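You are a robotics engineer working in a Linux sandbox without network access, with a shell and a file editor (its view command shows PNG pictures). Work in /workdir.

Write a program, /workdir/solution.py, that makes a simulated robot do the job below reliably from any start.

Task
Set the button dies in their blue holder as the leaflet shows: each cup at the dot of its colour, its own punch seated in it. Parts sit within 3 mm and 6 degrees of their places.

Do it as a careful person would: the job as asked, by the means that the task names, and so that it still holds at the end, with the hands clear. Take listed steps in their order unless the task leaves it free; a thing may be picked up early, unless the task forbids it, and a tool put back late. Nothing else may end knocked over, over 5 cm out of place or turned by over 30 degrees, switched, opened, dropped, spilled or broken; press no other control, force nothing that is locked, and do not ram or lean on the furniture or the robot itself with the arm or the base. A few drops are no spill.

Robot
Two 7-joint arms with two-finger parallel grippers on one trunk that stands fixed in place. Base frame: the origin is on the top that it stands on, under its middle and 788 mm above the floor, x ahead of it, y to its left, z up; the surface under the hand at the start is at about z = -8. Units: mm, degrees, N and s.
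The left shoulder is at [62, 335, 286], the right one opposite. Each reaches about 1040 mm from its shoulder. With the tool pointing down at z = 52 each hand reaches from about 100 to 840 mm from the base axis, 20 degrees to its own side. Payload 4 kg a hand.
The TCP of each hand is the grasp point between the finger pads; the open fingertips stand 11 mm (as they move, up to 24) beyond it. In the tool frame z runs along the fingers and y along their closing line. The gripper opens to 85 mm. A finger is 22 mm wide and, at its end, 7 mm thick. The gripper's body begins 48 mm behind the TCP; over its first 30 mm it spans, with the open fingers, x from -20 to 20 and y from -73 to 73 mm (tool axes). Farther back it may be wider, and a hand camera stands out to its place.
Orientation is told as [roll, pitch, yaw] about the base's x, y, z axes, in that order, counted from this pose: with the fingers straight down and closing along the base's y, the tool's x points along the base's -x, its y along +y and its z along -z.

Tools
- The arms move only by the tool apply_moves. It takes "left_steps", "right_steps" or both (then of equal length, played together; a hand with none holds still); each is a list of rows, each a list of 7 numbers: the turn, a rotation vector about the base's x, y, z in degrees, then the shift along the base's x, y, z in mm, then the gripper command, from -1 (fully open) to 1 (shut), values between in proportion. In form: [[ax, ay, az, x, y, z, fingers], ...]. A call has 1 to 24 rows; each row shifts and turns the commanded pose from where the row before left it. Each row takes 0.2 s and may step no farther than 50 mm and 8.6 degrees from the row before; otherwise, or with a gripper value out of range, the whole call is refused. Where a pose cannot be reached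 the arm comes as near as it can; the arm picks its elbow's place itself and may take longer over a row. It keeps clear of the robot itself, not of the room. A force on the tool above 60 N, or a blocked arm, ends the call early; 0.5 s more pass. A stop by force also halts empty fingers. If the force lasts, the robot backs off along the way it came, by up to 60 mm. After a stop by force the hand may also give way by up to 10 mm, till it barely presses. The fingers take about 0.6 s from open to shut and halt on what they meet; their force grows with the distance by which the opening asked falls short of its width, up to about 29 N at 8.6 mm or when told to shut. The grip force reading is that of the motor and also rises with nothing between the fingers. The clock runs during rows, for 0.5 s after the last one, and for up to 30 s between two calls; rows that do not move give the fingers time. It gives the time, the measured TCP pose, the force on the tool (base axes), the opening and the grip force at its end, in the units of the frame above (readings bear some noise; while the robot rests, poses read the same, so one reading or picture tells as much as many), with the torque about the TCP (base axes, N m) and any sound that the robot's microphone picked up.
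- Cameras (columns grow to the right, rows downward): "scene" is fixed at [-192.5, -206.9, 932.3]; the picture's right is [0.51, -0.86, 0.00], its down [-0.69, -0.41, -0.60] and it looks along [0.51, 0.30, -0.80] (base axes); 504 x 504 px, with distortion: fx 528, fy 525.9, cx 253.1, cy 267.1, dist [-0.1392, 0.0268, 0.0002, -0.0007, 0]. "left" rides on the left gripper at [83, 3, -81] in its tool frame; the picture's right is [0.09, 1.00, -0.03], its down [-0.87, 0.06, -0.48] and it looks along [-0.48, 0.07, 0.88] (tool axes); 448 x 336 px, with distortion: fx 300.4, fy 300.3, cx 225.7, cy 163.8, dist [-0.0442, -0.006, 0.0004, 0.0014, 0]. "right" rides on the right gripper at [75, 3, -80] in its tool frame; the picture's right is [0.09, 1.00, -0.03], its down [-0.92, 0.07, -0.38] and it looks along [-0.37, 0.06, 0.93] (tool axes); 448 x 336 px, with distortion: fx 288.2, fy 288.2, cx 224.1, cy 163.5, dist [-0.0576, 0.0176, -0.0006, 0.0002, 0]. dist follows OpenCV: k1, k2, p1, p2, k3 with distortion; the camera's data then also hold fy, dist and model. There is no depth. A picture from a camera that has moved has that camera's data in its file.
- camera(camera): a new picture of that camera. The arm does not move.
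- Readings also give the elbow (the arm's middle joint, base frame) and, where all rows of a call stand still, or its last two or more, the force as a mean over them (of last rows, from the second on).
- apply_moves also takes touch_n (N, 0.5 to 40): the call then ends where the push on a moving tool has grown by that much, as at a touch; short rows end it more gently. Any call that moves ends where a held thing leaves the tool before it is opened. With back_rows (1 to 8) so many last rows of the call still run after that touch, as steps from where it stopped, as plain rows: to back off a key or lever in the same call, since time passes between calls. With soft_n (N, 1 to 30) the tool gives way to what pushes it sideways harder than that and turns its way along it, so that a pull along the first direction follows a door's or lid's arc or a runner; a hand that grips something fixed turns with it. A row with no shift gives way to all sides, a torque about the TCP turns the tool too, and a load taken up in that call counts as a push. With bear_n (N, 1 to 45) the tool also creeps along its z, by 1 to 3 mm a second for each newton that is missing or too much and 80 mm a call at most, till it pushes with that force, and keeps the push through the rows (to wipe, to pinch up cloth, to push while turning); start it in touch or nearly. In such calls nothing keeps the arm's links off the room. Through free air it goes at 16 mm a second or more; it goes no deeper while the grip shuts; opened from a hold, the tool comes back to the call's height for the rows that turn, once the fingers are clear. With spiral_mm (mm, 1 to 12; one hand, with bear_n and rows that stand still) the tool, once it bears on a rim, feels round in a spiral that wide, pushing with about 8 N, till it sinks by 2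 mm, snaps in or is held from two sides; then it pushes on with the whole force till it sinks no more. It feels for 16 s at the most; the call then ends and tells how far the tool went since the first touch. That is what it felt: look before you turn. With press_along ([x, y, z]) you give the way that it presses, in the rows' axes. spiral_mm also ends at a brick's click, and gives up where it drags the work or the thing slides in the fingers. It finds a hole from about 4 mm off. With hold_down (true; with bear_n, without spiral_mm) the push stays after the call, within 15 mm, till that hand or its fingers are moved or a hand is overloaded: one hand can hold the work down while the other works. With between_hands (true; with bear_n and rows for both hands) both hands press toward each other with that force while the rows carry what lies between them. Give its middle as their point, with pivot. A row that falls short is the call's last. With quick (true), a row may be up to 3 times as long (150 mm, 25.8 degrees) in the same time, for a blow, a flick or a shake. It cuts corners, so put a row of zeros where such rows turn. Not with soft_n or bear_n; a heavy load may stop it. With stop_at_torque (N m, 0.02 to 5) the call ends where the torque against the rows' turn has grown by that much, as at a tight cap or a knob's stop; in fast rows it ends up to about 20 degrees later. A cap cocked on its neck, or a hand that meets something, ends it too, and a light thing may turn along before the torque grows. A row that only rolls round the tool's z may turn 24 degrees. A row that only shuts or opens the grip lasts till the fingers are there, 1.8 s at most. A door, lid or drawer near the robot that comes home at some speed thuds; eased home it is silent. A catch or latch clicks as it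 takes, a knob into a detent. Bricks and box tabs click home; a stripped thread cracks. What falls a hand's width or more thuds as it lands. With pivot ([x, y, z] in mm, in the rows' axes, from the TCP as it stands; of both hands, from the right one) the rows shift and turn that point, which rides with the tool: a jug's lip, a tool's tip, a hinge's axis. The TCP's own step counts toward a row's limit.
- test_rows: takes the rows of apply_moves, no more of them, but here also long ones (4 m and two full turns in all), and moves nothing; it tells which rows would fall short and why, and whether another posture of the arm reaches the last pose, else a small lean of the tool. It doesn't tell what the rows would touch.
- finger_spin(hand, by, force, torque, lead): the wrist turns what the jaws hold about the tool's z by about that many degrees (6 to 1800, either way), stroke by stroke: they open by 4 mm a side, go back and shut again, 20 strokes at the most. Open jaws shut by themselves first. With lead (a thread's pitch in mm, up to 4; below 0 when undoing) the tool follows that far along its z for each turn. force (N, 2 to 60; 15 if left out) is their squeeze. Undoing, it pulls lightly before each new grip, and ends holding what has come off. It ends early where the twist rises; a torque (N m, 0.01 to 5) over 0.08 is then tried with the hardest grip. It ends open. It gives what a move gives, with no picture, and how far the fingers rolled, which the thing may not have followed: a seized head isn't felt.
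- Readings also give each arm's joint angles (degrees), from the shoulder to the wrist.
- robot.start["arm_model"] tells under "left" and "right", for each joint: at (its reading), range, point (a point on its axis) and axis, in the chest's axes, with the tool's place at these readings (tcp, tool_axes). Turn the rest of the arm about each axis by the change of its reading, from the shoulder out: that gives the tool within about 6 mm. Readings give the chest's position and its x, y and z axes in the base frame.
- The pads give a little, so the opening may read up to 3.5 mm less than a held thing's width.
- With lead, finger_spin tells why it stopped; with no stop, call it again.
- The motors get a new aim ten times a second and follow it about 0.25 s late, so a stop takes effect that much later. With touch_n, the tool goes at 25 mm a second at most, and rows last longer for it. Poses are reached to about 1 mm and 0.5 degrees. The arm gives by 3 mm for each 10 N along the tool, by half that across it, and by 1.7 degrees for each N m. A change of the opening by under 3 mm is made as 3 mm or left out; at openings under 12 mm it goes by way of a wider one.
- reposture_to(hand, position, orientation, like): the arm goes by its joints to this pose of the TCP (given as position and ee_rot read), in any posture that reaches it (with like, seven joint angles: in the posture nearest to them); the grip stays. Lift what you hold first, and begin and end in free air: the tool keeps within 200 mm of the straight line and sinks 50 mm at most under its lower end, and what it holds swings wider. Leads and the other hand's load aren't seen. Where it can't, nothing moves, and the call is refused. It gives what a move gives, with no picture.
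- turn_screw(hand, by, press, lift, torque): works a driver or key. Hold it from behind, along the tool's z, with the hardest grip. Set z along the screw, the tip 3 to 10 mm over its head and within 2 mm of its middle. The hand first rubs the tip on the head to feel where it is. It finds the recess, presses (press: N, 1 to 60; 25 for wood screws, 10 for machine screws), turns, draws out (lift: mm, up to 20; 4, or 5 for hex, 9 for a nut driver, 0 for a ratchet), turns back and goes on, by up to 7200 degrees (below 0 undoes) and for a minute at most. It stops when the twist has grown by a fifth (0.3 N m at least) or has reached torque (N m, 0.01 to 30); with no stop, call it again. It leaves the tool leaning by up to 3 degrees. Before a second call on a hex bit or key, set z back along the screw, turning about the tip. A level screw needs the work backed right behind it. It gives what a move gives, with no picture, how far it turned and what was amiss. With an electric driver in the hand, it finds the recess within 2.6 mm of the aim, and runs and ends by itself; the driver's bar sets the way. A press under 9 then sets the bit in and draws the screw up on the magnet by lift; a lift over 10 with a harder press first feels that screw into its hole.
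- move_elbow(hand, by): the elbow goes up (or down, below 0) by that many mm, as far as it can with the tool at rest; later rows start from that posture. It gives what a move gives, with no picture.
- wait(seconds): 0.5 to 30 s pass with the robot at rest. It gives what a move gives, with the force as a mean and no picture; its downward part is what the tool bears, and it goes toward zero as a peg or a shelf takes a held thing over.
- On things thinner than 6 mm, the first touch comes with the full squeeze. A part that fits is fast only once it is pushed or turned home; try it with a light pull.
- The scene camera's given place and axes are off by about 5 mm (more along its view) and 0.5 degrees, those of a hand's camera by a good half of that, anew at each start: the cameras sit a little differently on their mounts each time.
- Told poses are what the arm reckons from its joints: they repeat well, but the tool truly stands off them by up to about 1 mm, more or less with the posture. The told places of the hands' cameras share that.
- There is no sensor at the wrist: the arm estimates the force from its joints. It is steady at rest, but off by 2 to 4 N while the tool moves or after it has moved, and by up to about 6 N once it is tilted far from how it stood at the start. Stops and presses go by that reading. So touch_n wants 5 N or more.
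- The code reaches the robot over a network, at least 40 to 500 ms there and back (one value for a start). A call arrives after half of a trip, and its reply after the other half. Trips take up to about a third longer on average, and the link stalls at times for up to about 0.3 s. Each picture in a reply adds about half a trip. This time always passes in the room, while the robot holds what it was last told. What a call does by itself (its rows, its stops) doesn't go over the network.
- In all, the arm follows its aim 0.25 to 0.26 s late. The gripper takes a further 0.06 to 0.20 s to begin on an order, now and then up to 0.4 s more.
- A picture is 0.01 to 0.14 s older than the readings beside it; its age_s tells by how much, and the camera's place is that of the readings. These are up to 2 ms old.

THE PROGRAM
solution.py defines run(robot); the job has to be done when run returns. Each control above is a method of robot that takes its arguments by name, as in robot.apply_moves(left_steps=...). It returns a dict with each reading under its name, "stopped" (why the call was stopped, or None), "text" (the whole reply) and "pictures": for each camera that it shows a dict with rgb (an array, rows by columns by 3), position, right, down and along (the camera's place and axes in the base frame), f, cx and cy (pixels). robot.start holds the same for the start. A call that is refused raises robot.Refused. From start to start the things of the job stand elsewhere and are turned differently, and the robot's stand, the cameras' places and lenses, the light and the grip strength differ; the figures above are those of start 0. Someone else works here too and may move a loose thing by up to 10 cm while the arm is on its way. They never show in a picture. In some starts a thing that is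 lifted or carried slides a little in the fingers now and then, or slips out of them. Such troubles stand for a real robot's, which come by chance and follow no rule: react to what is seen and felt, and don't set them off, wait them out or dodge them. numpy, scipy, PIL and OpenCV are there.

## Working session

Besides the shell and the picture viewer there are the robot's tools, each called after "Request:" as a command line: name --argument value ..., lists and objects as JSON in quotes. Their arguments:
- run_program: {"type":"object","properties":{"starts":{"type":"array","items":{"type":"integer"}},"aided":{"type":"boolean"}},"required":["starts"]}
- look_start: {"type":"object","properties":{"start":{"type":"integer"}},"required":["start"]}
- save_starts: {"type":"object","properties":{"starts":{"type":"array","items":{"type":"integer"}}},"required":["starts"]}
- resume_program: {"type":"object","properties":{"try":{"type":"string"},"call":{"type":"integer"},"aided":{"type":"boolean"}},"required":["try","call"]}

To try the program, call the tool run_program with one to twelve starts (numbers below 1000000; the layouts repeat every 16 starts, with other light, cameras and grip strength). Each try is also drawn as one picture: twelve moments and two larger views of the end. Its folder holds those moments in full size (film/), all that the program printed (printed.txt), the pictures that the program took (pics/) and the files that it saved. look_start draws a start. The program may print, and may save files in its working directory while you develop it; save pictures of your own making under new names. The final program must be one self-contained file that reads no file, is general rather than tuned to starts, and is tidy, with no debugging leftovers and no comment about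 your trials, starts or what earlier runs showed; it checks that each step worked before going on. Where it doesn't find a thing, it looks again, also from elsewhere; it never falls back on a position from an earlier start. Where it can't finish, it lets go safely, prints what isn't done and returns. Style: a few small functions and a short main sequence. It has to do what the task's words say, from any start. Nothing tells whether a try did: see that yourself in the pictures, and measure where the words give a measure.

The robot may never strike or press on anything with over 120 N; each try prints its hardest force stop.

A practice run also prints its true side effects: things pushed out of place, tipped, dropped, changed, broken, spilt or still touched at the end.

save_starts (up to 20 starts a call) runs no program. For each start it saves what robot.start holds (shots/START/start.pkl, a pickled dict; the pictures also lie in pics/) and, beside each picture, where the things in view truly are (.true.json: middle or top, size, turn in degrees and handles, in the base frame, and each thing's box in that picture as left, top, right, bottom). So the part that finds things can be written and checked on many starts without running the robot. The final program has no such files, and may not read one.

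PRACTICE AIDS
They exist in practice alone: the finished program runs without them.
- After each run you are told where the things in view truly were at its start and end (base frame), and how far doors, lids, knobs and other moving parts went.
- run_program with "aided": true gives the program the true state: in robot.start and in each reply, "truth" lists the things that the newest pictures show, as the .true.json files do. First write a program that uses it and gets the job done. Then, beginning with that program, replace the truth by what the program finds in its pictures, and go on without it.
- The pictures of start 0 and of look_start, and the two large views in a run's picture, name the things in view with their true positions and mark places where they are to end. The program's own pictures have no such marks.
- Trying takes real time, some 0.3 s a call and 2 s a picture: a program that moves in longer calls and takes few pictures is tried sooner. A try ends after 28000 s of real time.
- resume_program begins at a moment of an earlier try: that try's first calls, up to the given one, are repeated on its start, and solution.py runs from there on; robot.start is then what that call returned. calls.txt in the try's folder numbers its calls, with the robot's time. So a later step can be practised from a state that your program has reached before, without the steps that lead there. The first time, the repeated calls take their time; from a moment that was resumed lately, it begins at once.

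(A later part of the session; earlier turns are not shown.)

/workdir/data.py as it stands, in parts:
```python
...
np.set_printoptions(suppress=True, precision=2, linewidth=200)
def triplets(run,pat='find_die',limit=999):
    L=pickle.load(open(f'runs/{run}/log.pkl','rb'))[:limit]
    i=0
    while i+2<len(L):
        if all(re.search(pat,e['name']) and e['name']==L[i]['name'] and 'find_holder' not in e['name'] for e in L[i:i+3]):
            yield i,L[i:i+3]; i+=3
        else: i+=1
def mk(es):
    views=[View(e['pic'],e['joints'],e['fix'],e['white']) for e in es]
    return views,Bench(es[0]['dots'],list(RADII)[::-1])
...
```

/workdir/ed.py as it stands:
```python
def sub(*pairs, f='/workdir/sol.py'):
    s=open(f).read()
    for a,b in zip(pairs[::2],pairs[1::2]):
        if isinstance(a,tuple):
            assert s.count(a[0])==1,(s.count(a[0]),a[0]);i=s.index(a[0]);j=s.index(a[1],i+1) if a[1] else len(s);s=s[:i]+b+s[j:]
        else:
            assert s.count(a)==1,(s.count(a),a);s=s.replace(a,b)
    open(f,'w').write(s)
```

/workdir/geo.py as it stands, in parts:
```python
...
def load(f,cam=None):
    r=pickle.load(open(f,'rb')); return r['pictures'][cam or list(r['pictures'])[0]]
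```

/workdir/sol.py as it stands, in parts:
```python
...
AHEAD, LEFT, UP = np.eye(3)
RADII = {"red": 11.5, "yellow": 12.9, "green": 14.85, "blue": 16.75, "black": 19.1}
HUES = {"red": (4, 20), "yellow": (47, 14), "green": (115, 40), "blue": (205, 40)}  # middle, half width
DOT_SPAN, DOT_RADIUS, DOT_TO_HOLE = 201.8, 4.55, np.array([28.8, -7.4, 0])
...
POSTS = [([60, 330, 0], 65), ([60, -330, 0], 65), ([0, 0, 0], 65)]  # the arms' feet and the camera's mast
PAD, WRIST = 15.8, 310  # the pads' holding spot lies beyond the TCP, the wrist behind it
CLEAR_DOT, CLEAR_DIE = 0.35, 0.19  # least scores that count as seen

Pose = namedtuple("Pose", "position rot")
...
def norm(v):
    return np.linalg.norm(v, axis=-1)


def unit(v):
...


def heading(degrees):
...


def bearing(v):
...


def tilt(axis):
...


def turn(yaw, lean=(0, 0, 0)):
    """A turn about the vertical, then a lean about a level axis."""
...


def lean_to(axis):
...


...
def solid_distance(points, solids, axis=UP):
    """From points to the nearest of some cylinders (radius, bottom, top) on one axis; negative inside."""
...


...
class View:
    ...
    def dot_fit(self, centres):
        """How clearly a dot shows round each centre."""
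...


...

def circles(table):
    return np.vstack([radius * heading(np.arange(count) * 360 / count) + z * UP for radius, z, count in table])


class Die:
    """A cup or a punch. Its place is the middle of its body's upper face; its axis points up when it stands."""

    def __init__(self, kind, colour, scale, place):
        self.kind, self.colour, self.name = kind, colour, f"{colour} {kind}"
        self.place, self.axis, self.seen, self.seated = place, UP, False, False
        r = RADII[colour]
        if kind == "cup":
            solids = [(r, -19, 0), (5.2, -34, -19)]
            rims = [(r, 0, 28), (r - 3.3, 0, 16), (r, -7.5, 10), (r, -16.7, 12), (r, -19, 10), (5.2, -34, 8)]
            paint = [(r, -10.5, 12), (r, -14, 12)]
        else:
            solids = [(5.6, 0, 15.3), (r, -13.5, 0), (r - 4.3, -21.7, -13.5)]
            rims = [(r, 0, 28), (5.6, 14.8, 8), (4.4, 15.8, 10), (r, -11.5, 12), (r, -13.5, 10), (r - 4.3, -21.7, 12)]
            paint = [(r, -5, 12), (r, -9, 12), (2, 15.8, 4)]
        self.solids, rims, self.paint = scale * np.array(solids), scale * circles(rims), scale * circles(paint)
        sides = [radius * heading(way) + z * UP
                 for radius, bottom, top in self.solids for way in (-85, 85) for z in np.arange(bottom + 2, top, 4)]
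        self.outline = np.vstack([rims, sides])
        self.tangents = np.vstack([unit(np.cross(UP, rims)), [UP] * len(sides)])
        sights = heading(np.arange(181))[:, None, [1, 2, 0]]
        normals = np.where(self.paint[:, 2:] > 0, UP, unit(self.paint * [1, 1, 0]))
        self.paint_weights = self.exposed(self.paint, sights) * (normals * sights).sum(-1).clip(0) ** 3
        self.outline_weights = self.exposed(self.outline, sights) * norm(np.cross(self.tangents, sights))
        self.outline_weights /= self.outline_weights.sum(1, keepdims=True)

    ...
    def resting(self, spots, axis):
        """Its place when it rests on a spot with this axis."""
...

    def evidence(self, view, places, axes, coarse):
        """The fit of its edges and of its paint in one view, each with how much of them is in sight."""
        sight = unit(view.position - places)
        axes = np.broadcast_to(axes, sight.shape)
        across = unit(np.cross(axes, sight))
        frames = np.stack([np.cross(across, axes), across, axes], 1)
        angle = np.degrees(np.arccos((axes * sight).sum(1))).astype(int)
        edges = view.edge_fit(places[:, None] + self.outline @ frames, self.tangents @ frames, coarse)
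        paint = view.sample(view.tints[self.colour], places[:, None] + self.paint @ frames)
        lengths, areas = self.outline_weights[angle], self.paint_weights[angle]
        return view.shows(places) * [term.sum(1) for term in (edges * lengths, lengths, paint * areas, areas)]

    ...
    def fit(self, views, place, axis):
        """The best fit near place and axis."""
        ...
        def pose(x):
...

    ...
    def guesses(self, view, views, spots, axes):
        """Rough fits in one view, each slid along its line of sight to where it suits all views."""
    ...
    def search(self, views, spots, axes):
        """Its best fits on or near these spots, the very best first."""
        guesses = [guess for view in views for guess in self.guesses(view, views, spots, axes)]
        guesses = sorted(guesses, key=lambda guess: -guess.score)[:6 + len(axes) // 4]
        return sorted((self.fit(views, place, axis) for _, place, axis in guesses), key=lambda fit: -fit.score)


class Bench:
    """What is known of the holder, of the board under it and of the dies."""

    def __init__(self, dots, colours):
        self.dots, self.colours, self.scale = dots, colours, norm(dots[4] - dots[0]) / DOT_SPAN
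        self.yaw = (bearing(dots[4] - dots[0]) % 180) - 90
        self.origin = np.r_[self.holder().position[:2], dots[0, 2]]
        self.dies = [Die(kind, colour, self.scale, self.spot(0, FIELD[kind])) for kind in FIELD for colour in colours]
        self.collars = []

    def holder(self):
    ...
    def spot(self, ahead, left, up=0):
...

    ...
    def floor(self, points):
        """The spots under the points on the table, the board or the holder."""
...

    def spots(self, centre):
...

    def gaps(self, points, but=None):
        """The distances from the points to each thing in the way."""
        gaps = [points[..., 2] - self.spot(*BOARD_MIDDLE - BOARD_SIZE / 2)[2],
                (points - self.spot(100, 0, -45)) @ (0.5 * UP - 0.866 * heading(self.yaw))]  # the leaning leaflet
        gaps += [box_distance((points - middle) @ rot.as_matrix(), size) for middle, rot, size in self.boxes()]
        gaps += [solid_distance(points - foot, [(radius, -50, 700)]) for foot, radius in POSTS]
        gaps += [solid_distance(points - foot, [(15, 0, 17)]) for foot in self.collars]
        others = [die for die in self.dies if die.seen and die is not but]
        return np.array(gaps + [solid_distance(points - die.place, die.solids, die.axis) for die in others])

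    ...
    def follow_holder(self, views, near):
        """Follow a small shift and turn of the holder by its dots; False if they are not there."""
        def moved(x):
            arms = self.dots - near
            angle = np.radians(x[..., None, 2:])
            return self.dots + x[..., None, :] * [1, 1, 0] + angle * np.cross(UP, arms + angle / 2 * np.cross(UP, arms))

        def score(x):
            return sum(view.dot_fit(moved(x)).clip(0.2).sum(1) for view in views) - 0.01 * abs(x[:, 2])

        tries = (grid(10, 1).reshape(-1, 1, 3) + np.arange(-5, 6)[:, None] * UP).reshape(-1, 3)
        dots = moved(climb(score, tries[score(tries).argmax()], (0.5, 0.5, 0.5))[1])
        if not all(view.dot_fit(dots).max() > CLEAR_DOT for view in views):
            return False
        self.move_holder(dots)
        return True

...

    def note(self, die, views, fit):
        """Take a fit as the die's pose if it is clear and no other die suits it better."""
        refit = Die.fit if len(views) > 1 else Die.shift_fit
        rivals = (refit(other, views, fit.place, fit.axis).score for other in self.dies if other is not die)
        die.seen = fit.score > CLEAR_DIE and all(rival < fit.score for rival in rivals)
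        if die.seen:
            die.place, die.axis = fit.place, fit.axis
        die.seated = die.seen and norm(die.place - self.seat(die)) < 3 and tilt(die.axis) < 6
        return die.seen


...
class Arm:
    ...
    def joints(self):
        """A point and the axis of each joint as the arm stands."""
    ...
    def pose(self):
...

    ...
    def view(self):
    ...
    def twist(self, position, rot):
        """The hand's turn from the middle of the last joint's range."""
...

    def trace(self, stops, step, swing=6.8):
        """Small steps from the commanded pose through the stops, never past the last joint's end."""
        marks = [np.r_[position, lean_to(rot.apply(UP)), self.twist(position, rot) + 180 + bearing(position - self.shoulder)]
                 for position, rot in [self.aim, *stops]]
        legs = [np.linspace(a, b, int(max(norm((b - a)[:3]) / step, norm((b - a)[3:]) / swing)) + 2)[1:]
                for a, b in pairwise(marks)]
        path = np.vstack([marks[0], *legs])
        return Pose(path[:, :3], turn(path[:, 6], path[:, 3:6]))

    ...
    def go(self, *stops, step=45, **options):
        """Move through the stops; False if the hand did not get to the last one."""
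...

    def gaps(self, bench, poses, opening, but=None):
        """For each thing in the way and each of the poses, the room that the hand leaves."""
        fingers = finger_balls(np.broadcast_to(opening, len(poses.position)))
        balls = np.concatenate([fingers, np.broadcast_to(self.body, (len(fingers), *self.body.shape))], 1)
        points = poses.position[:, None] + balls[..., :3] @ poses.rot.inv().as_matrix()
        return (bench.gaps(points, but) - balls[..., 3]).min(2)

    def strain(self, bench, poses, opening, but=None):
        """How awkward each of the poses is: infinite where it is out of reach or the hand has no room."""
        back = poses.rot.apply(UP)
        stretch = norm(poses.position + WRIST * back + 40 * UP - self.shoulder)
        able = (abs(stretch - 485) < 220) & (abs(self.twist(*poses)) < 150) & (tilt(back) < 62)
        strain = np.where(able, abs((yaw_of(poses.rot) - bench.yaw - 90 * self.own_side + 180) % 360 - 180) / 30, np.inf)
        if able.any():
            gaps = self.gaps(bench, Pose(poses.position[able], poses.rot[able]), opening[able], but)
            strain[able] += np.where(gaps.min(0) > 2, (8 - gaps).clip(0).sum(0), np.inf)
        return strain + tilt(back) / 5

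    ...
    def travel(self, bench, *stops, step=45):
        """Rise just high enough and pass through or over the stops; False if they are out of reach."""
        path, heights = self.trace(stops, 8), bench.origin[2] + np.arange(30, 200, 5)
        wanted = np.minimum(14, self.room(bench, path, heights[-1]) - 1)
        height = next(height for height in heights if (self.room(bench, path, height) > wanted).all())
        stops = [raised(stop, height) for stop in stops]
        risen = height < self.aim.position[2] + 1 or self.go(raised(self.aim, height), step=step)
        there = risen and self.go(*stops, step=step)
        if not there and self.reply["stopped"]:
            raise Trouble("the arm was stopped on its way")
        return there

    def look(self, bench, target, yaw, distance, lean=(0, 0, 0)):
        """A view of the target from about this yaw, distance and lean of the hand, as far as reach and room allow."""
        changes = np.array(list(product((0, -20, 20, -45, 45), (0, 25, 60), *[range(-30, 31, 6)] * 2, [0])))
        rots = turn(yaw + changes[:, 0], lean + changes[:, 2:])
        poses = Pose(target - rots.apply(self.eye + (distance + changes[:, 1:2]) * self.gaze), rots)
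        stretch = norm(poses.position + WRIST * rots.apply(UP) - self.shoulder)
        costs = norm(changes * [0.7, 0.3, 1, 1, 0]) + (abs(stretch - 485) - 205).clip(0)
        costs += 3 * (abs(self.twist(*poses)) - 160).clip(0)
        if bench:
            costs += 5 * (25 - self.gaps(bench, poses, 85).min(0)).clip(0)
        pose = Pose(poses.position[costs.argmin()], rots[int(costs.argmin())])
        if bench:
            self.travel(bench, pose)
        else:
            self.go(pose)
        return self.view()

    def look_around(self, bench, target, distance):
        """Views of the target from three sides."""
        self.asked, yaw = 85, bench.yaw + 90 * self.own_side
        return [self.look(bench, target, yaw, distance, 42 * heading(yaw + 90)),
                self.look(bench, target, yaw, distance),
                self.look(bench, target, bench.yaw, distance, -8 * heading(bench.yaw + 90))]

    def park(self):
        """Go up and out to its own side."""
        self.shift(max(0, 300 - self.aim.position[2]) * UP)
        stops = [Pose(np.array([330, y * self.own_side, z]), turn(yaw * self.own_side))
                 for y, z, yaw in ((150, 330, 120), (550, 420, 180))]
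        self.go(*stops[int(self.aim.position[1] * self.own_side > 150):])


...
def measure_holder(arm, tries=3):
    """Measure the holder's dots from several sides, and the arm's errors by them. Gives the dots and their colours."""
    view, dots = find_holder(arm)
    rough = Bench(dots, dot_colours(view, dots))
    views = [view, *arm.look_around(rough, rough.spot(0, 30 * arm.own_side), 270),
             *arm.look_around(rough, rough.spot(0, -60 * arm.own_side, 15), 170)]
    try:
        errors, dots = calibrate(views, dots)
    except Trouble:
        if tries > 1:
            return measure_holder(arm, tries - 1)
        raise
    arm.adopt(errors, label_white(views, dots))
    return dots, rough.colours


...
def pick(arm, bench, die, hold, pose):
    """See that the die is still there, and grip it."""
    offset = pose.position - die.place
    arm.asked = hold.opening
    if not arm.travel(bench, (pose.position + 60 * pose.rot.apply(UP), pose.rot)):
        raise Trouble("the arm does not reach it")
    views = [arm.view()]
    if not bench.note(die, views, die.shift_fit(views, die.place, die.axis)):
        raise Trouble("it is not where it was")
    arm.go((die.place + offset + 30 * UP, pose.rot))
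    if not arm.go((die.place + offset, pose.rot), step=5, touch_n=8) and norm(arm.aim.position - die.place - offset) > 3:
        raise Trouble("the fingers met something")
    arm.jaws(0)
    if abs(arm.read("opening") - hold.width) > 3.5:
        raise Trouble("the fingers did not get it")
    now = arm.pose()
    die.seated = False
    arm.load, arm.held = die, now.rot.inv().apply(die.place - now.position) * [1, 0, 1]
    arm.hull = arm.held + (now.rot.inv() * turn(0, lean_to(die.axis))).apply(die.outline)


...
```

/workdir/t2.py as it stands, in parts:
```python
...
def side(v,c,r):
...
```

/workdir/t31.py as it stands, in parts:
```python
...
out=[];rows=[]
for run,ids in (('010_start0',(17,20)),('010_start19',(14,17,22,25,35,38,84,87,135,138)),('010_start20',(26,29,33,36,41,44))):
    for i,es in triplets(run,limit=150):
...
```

View /workdir/v/a.png

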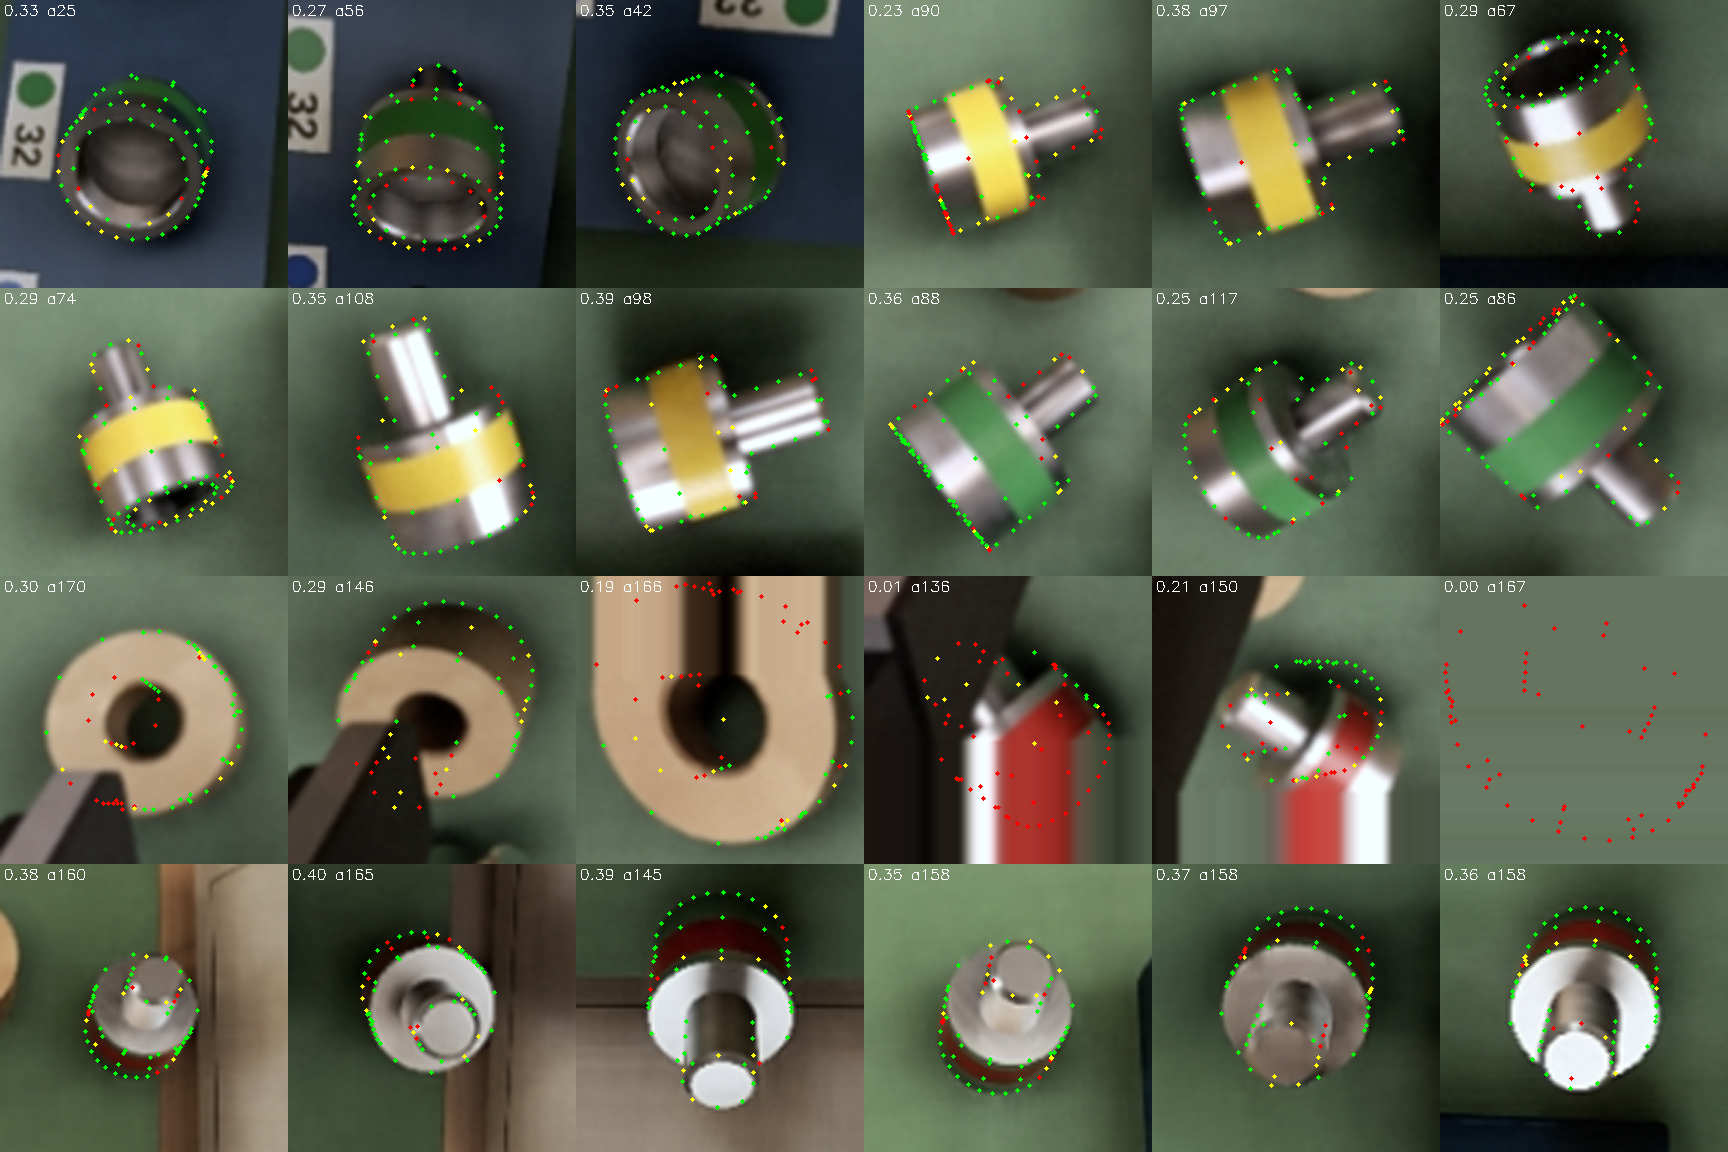

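```bash
cd /workdir && cp sol.py sol_v1.py && cat > e1.py <<'E'
from ed import sub
sub(
'''"blue": (205, 40)}  # middle, half width''','''"blue": (205, 40), "wood": (30, 16)}  # middle, half width''',
'''PAD, WRIST = 15.8, 310  # the pads' holding spot lies beyond the TCP, the wrist behind it
''','''PAD, WRIST = 15.8, 310  # the pads' holding spot lies beyond the TCP, the wrist behind it
UPPER_ARM, FOREARM = 420, 314
''',
'''    """A cup or a punch. Its place is the middle of its body's upper face; its axis points up when it stands."""
''','''    """A cup, a punch, or one of the collars on the board in which the cups are kept.

    Its place is the middle of its body's upper face; its axis points up when it stands.
    """
''',
'''        r = RADII[colour]
        if kind == "cup":''','''        r = RADII.get(colour)
        if kind == "collar":
            solids, rims, paint = [(14, -17, 0)], [(14, 0, 28), (5.9, 0, 14), (14, -17, 12)], [(10, 0, 12)]
        elif kind == "cup":''',
'self.paint[:, 2:] > 0, UP','self.paint[:, 2:] >= 0, UP',
'''    def evidence(self''','''    def hull(self, place, axis):
        return place + turn(0, lean_to(axis)).apply(self.outline)

    def evidence(self''',
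'''        self.collars = []
''','''        self.collar, self.collars = Die("collar", "wood", self.scale, None), []
''',
'''        gaps += [solid_distance(points - foot, [(15, 0, 17)]) for foot in self.collars]
''','''        gaps += [solid_distance(points - place, self.collar.solids) for place in self.collars]
''',
'''        if not all(view.dot_fit(dots).max() > CLEAR_DOT for view in views):''',
'''        if sum(view.dot_fit(dots).max() > CLEAR_DOT for view in views) < min(len(views), 2):''',
('''    def note(self, die, views, fit):''','''        if die.seen:'''),
'''    def note_collars(self, views, centre):
        """Mark the empty collars round a spot."""
        for score, place, axis in self.collar.search(views, self.spots(centre), UP[None]):
            standing = tilt(axis) < 6 and norm(place - self.collar.resting(self.floor(place), UP)) < 4
            if score > CLEAR_DIE and standing and all(norm(place - known) > 10 for known in self.collars):
                if all(die.fit(views, *pose).score < score for die in self.dies for pose in ((place, UP), (self.floor(place), -UP))):
                    self.collars.append(place)

    def note(self, die, views, fit):
        """Take a fit as the die's pose if it is clear, if there is room for it and if no other die suits it better."""
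        refit = Die.fit if len(views) > 1 else Die.shift_fit
        rivals = (refit(other, views, fit.place, fit.axis).score for other in self.dies if other is not die)
        sunk = self.gaps(die.hull(fit.place, fit.axis))[[0, 2]].min() < -4
        collar = any(norm(fit.place - 8 * fit.axis + 8 * UP - place) < 12 for place in self.collars)
        die.seen = fit.score > CLEAR_DIE and not sunk and not collar and all(rival < fit.score for rival in rivals)
''',
'''    def trace(self, stops''','''    def excess(self, position, rot):
        """How far poses lie beyond the arm's easy reach: by its stretch, and by the wrist's angles with the elbow up."""
        reach = position + WRIST * rot.apply(UP) - self.shoulder
        stretch = norm(reach)
        spread = np.arccos(((stretch ** 2 + FOREARM ** 2 - UPPER_ARM ** 2) / (2 * stretch * FOREARM)).clip(-1, 1))
        forearm = Rot.from_euler("ZY", np.c_[bearing(reach), tilt(reach) + np.degrees(spread) - 180], degrees=True)
        angles = (forearm.inv() * rot * turn(180)).as_euler("ZYZ", degrees=True)
        self.angles = angles
        return (abs(np.c_[stretch - 485, self.twist(position, rot), angles - [0, 62, 0]]) - [220, 155, 72, 44, 152]).clip(0).sum(1)

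    def trace(self, stops''',
('''        back = poses.rot.apply(UP)
        stretch''','''        strain = np.where(able'''),
'''        lean = tilt(poses.rot.apply(UP))
        able = (self.excess(poses.position + 40 * UP, poses.rot) == 0) & (lean < 62)
''',
'return strain + tilt(back) / 5','return strain + lean / 5',
('''        stretch = norm(poses.position + WRIST * rots''','''        if bench:
            costs'''),
'''        costs = norm(changes * [0.7, 0.3, 1, 1, 0]) + 3 * self.excess(*poses)
''',
('''    def look_around''','''    def park'''),
'''    def look_around(self, bench, target, distance, lean=0):
        """Views of the target from three sides, with the hand leaning toward its own side."""
        self.asked = 85
        return [self.look(bench, target, bench.yaw + yaw * self.own_side, distance, -lean * self.own_side * heading(bench.yaw))
                for yaw in (-10, 200, 95)]

''',
'''        there = risen and self.go(*stops, step=step)
''','''        self.raise_elbow()
        there = risen and self.go(*stops, step=step)
''',
'''    def gaps(self, bench, poses''','''    def raise_elbow(self):
        """Bring the elbow back up if it has drifted to one side."""
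        if abs(self.joints()[3, 1, 2]) > 0.45:
            self.reply = self.robot.move_elbow(hand=self.side, by=200)
            self.aim = self.pose()

    def gaps(self, bench, poses''',
'''rough.spot(0, 30 * arm.own_side), 270),''','''rough.spot(0, -30 * arm.own_side), 260, 15),''',
'''rough.spot(0, -60 * arm.own_side, 15), 170)]''','''rough.spot(0, 40 * arm.own_side, 15), 180, -22)]''',
'''arm.hull = arm.held + (now.rot.inv() * turn(0, lean_to(die.axis))).apply(die.outline)
''','''arm.hull = arm.held + now.rot.inv().apply(die.hull(0, die.axis))
''',
)
E
python e1.py && cat > t32.py <<'E'
from data import *
class R: start=pickle.load(open('shots/0/start.pkl','rb'))
arms={s[0]:Arm(R,s) for s in('left','right')}
rows=[]
for l in open('runs/010_start0/out.txt').readlines()+open('runs/010_start20/out.txt').readlines()[150:172]:
    m=re.findall(r'\[([-\d\. ]+)\]',re.sub(r'\{.*?\}','',l))
    if ' J [' in l:
        p,r,F,J=[np.array(x.split(),float) for x in m[:4]]
        a=arms[l.split()[0]]; e=a.excess(p[None],Rot.from_euler('xyz',r[None],degrees=True))
        rows.append((l.split()[0],np.sin(np.radians(J[1:3])).prod().round(2),J[4:],a.angles[0].round(),e))
for r in rows[:14]+rows[14:-16:12]+rows[-16:]: print(*r)
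# collars
for run,ids,pat in (('010_start19',(14,17,35,38,42),'find_die'),('010_start20',(26,29,33,36),'find_die'),('010_start0',range(99),'survey')):
    for i,es in triplets(run,pat,limit=150):
        if i not in ids: continue
        views,b=mk(es)
        c=b.spot(0,220 if es[1]['pos'][1]>0 else -220)
        fits=b.collar.search(views,b.spots(c),UP[None])
        b.note_collars(views,c)
        print(run,i,[('%.2f'%f.score,*f.place[:2].astype(int).tolist(),round(float((f.place-b.floor(f.place))[2]/b.scale),1)) for f in fits],len(b.collars))
E
python t32.py
```

```text
l 0.12 [  -7.   79. -146.] [  0. 124. 157.] [25.57]
l 0.04 [-3. 92. 21.] [  0. 131. -17.] [25.31]
l 0.04 [-3. 94. 43.] [  0. 132. -39.] [26.42]
r -0.02 [  1.  69. 117.] [  0. 123. 118.] [16.87]
r 0.12 [-57.  59. 134.] [-41.  99.  81.] [0.]
r 0.15 [-10.  59.  38.] [  0. 116.  26.] [9.52]
r 0.06 [  4.  53. 110.] [  8. 108. 112.] [2.28]
r 0.06 [-97.  33. 143.] [-30.  71.  54.] [0.]
r 0.36 [-27.  53.  50.] [  0. 118.  23.] [11.57]
r 0.19 [ -5.  46. 119.] [  8. 116. 115.] [10.2]
r 0.28 [-36.  75. 168.] [-32. 123. 119.] [16.55]
r 0.02 [ 0. 55. 51.] [ 0. 98. 49.] [0.]
r 0.01 [  6.  51. 131.] [  6.  87. 132.] [0.]
r -0.57 [-65. -16. 102.] [-24.  64.  37.] [0.]
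r 0.25 [-15.  81.  25.] [  0. 149.  16.] [42.84]
r 0.25 [-16.  68.  27.] [ -0. 144.  17.] [38.04]
r 0.13 [-10.  45.  40.] [  0. 110.  28.] [4.14]
r 0.43 [-27.  73.  26.] [  0. 147.  11.] [41.4]
r 0.4 [-28.  60.  42.] [ -0. 138.  23.] [32.33]
r 0.4 [-26.  70.  33.] [  0. 151.  21.] [45.32]
r -0.04 [ 12.  58. 101.] [  8. 113. 111.] [7.14]
l 0.01 [-71.  38. 119.] [ 36.  87. -53.] [0.]
l -0.76 [-40. -31.  98.] [ 27.  62. -51.] [0.]
l -0.14 [-109.   26.  160.] [ 34.  74. -55.] [0.]
l 0.24 [-18.  50.  74.] [ -0. 115. -55.] [8.66]
l 0.39 [-26.  64.  43.] [ -0. 141. -26.] [34.76]
l 0.38 [-26.  61.  57.] [  0. 141. -39.] [34.52]
l 0.3 [-22.  51.  65.] [ -0. 122. -45.] [15.64]
l 0.06 [-57.  58. 136.] [ 43. 103. -82.] [0.]
l 0.23 [-14.  66.  61.] [ -0. 127. -48.] [20.65]
l 0.05 [  3.  52. 128.] [  -7.  111. -130.] [5.36]
l 0.03 [  4.  67. 128.] [  -7.  118. -131.] [11.87]
l -0.1 [ 6. 85. 22.] [  0. 120. -31.] [13.95]
l 0.15 [-9. 95. 52.] [ -0. 132. -39.] [26.38]
r 0.0 [-58.  15.  93.] [-12.  88.  36.] [0.]
r 0.6 [-32.  67.  43.] [ 14. 141.  39.] [35.47]
r 0.47 [-13.  62. 120.] [ 27. 140. 136.] [33.54]
r 0.21 [  85.   39. -134.] [130.  90. 140.] [58.31]
r 0.25 [  87.   40. -144.] [128.  92. 133.] [56.31]
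r 0.26 [  89.   36. -143.] [132.  92. 139.] [59.57]
r 0.28 [  91.   36. -147.] [132.  91. 139.] [59.56]
r 0.27 [  91.   36. -146.] [132.  91. 139.] [59.58]
r 0.26 [  88.   37. -141.] [132.  92. 139.] [59.72]
r -1.0 [130. 101. -88.] [ 42. 106. -24.] [0.]
010_start19 14 [('0.37', 203, 269, 17.7), ('0.37', 203, 269, 17.7), ('0.28', 206, 276, 6.5), ('0.12', 195, 261, 19.5), ('0.11', 208, 274, -7.4), ('0.11', 197, 263, 14.6)] 1
010_start19 17 [('0.09', 281, 190, -0.5), ('0.09', 280, 190, -0.5), ('0.08', 126, 183, 2.7), ('0.08', 250, 197, 0.6), ('0.08', 251, 197, 0.2), ('0.06', 250, 186, -0.6)] 0
010_start19 35 [('0.37', 202, 271, 16.8), ('0.37', 202, 270, 17.2), ('0.37', 196, 340, 18.2), ('0.36', 260, 310, 17.3), ('0.36', 260, 310, 17.3), ('0.36', 260, 310, 17.3)] 2
010_start19 38 [('0.32', 196, 340, 17.8), ('0.31', 201, 269, 19.5), ('0.31', 202, 269, 19.6), ('0.30', 260, 310, 17.3), ('0.30', 259, 310, 17.3), ('0.30', 260, 310, 17.2)] 2
010_start19 42 [('0.40', 236, 286, 16.9), ('0.40', 236, 286, 16.8), ('0.40', 237, 286, 16.9), ('0.35', 172, 311, 19.2), ('0.33', 182, 243, 17.1), ('0.33', 182, 243, 17.0)] 1
010_start20 26 [('0.39', 332, 278, 18.7), ('0.38', 332, 278, 18.8), ('0.37', 325, 351, 18.0), ('0.29', 271, 309, 16.7), ('0.29', 271, 309, 16.7), ('0.29', 271, 309, 16.7)] 1
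010_start20 29 [('0.36', 271, 310, 15.8), ('0.36', 271, 310, 15.8), ('0.33', 326, 350, 18.9), ('0.33', 326, 350, 18.9), ('0.23', 334, 278, 17.5), ('0.23', 334, 278, 17.4)] 0
010_start20 33 [('0.35', 272, 310, 14.2), ('0.35', 272, 309, 14.7), ('0.33', 333, 276, 16.2), ('0.33', 333, 276, 16.0), ('0.31', 214, 267, 15.4), ('0.31', 215, 267, 15.5)] 3
010_start20 36 [('0.26', 324, 265, 26.4), ('0.26', 209, 264, 24.7), ('0.14', 215, 192, 15.6), ('0.12', 218, 191, 9.3), ('0.12', 214, 190, 16.3), ('0.10', 212, 262, 11.2)] 0
010_start0 7 [('0.21', 290, -231, 22.6), ('0.21', 290, -231, 22.6), ('0.21', 290, -231, 22.6), ('0.20', 192, -187, 20.5), ('0.20', 192, -186, 20.4), ('0.17', 193, -186, 21.3)] 0
010_start0 10 [('0.36', 294, 179, 16.2), ('0.36', 294, 179, 16.2), ('0.36', 294, 179, 16.5), ('0.20', 359, 201, 29.9), ('0.20', 359, 201, 29.8), ('0.20', 359, 201, 29.9)] 1
010_start0 45 [('0.20', 193, -187, 21.0), ('0.20', 193, -187, 21.1), ('0.20', 193, -187, 21.0), ('0.17', 291, -231, 22.1), ('0.17', 291, -231, 22.1), ('0.17', 291, -231, 21.8)] 0
```

```bash
cd /workdir && cat > e2.py <<'E'
from ed import sub
sub('tilt(reach) + np.degrees','tilt(unit(reach)) + np.degrees',
('''    def note_collars(self''','''        die.seated = die.seen and'''),
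'''    def note_collars(self, views, centre):
        """Mark the empty collars round a spot."""
        for score, place, _ in self.collar.search(views, self.spots(centre), UP[None]):
            if score > CLEAR_COLLAR and norm(place - self.collar.resting(self.floor(place), UP)) < 4:
                self.collars = [known for known in self.collars if norm(known - place) > 12] + [place]

    def note(self, die, views, fit):
        """Take a fit as the die's pose if it is clear, if it clears the board and if no other thing suits it better."""
        refit = Die.fit if len(views) > 1 else Die.shift_fit
        top = fit.place + 9 * (UP - fit.axis)
        rivals = [(self.collar, top, UP)] + [(other, fit.place, fit.axis) for other in self.dies if other is not die]
        die.seen = (fit.score > CLEAR_DIE and self.gaps(die.hull(fit.place, fit.axis))[:3].min() > -4
                    and all(refit(other, views, *pose).score < fit.score for other, *pose in rivals))
        if die.seen:
            die.place, die.axis = fit.place, fit.axis
            self.collars = [known for known in self.collars if norm(known - top) > 12]
''',
'CLEAR_DOT, CLEAR_DIE = 0.35, 0.19','CLEAR_DOT, CLEAR_DIE, CLEAR_COLLAR = 0.35, 0.19, 0.25',
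('''        guesses = [guess for view in views for guess in self.guesses''','''

class Bench'''),
'''        guesses = []
        for guess in sorted((guess for view in views for guess in self.guesses(view, views, spots, axes)), key=by_score):
            if all(norm(guess.place - better.place) > 4 or guess.axis @ better.axis < 0.98 for better in guesses):
                guesses.append(guess)
        return sorted((self.fit(views, place, axis) for _, place, axis in guesses[:6 + len(axes) // 4]), key=by_score)
''',
'''def circles(table):''','''def by_score(sighting):
    return -sighting.score


def circles(table):''')
E
python e2.py && python t32.py
```

```text
l 0.12 [  -7.   79. -146.] [  0.  79. 157.] [7.16]
l 0.04 [-3. 92. 21.] [  0.  93. -17.] [0.]
l 0.04 [-3. 94. 43.] [  0.  95. -39.] [0.]
r -0.02 [  1.  69. 117.] [  0.  70. 118.] [0.]
r 0.12 [-57.  59. 134.] [-55.  53. 129.] [0.]
r 0.15 [-10.  59.  38.] [ 0. 59. 26.] [0.]
r 0.06 [  4.  53. 110.] [  9.  54. 105.] [0.]
r 0.06 [-97.  33. 143.] [-100.   29.  145.] [27.66]
r 0.36 [-27.  53.  50.] [ 0. 48. 23.] [0.]
r 0.19 [ -5.  46. 119.] [ 10.  47. 104.] [0.]
r 0.28 [-36.  75. 168.] [-30.  65. 151.] [0.]
r 0.02 [ 0. 55. 51.] [ 0. 56. 48.] [0.]
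r 0.01 [  6.  51. 131.] [  8.  52. 127.] [0.]
r -0.57 [-65. -16. 102.] [-108.   22.  135.] [35.96]
r 0.25 [-15.  81.  25.] [ 0. 81. 16.] [0.]
r 0.25 [-16.  68.  27.] [-0. 67. 17.] [0.]
r 0.13 [-10.  45.  40.] [ 0. 45. 28.] [0.]
r 0.43 [-27.  73.  26.] [ 0. 70. 11.] [0.]
r 0.4 [-28.  60.  42.] [-0. 56. 23.] [0.]
r 0.4 [-26.  70.  33.] [ 0. 69. 21.] [0.]
r -0.04 [ 12.  58. 101.] [  9.  59. 103.] [0.]
l 0.01 [-71.  38. 119.] [  71.   38. -118.] [0.]
l -0.76 [-40. -31.  98.] [ 134.   33. -177.] [86.37]
l -0.14 [-109.   26.  160.] [ 107.   34. -155.] [37.82]
l 0.24 [-18.  50.  74.] [ -0.  48. -54.] [0.]
l 0.39 [-26.  64.  43.] [ -0.  62. -26.] [0.]
l 0.38 [-26.  61.  57.] [  0.  59. -40.] [0.]
l 0.3 [-22.  51.  65.] [ -0.  49. -44.] [0.]
l 0.06 [-57.  58. 136.] [  55.   55. -133.] [0.]
l 0.23 [-14.  66.  61.] [ -0.  65. -47.] [0.]
l 0.05 [  3.  52. 128.] [  -8.   54. -123.] [0.]
l 0.03 [  4.  67. 128.] [  -7.   68. -125.] [0.]
l -0.1 [ 6. 85. 22.] [  0.  85. -31.] [0.]
l 0.15 [-9. 95. 52.] [ -0.  95. -39.] [0.]
r 0.0 [-58.  15.  93.] [-56.  15.  90.] [3.09]
r 0.6 [-32.  67.  43.] [10. 65. 23.] [0.]
r 0.47 [-13.  62. 120.] [ 19.  64. 106.] [0.]
r 0.21 [  85.   39. -134.] [  93.   50. -133.] [20.7]
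r 0.25 [  87.   40. -144.] [  95.   52. -143.] [23.04]
r 0.26 [  89.   36. -143.] [  98.   49. -141.] [26.08]
r 0.28 [  91.   36. -147.] [ 100.   49. -144.] [28.14]
r 0.27 [  91.   36. -146.] [ 100.   49. -144.] [27.89]
r 0.26 [  88.   37. -141.] [  97.   49. -139.] [24.86]
r -1.0 [130. 101. -88.] [ 66.  45. -96.] [0.]
010_start19 14 [('0.37', 203, 269, 17.7), ('0.28', 206, 276, 6.5), ('0.13', 196, 270, 8.8), ('0.11', 208, 274, -7.4), ('0.11', 197, 263, 14.6), ('0.09', 280, 191, -0.2)] 1
010_start19 17 [('0.09', 280, 190, -0.5), ('0.08', 126, 183, 2.7), ('0.08', 250, 197, 0.6), ('0.08', 251, 197, 0.2), ('0.07', 126, 182, 3.8), ('0.06', 250, 186, -0.6)] 0
010_start19 35 [('0.37', 202, 270, 17.2), ('0.37', 196, 340, 18.2), ('0.36', 260, 310, 17.3), ('0.31', 200, 347, 5.8), ('0.17', 261, 311, 0.6), ('0.12', 321, 277, 29.3)] 3
010_start19 38 [('0.32', 196, 340, 17.8), ('0.31', 201, 269, 19.5), ('0.30', 260, 310, 17.3), ('0.12', 262, 309, 2.8), ('0.11', 251, 314, 15.3), ('0.10', 193, 272, 17.1)] 3
010_start19 42 [('0.40', 236, 286, 16.9), ('0.35', 172, 311, 19.2), ('0.33', 182, 243, 17.0), ('0.20', 183, 246, 4.7), ('0.15', 176, 319, -3.0), ('0.15', 236, 283, 5.5)] 3
010_start20 26 [('0.42', 207, 339, 16.9), ('0.38', 332, 278, 18.8), ('0.37', 325, 351, 18.0), ('0.31', 214, 269, 16.8), ('0.29', 271, 309, 16.7), ('0.19', 215, 270, 2.1)] 5
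010_start20 29 [('0.36', 271, 310, 15.8), ('0.33', 326, 350, 18.9), ('0.23', 334, 278, 17.5), ('0.16', 334, 278, 1.0), ('0.15', 272, 312, -0.0), ('0.14', 275, 314, 7.9)] 2
010_start20 33 [('0.35', 272, 309, 14.7), ('0.33', 333, 276, 16.2), ('0.33', 333, 276, 16.0), ('0.31', 215, 267, 15.5), ('0.28', 201, 330, 30.9), ('0.17', 215, 267, 0.6)] 3
010_start20 36 [('0.26', 324, 265, 26.4), ('0.26', 209, 264, 24.7), ('0.13', 207, 261, 15.9), ('0.12', 218, 191, 9.3), ('0.12', 214, 190, 16.3), ('0.10', 212, 262, 11.2)] 0
010_start0 7 [('0.21', 290, -231, 22.6), ('0.20', 192, -186, 20.4), ('0.15', 194, -185, 12.2), ('0.12', 209, -249, 34.4), ('0.11', 213, -250, 23.2), ('0.11', 337, -201, 15.0)] 0
010_start0 10 [('0.36', 294, 179, 16.5), ('0.20', 420, 222, 28.4), ('0.20', 420, 222, 28.1), ('0.20', 359, 201, 29.9), ('0.17', 276, 200, 18.4), ('0.16', 307, 244, 33.4)] 1
010_start0 45 [('0.20', 193, -187, 21.2), ('0.20', 193, -187, 21.1), ('0.17', 291, -231, 22.1), ('0.16', 313, -287, 22.2), ('0.13', 341, -202, 19.1), ('0.13', 341, -202, 19.1)] 0
```

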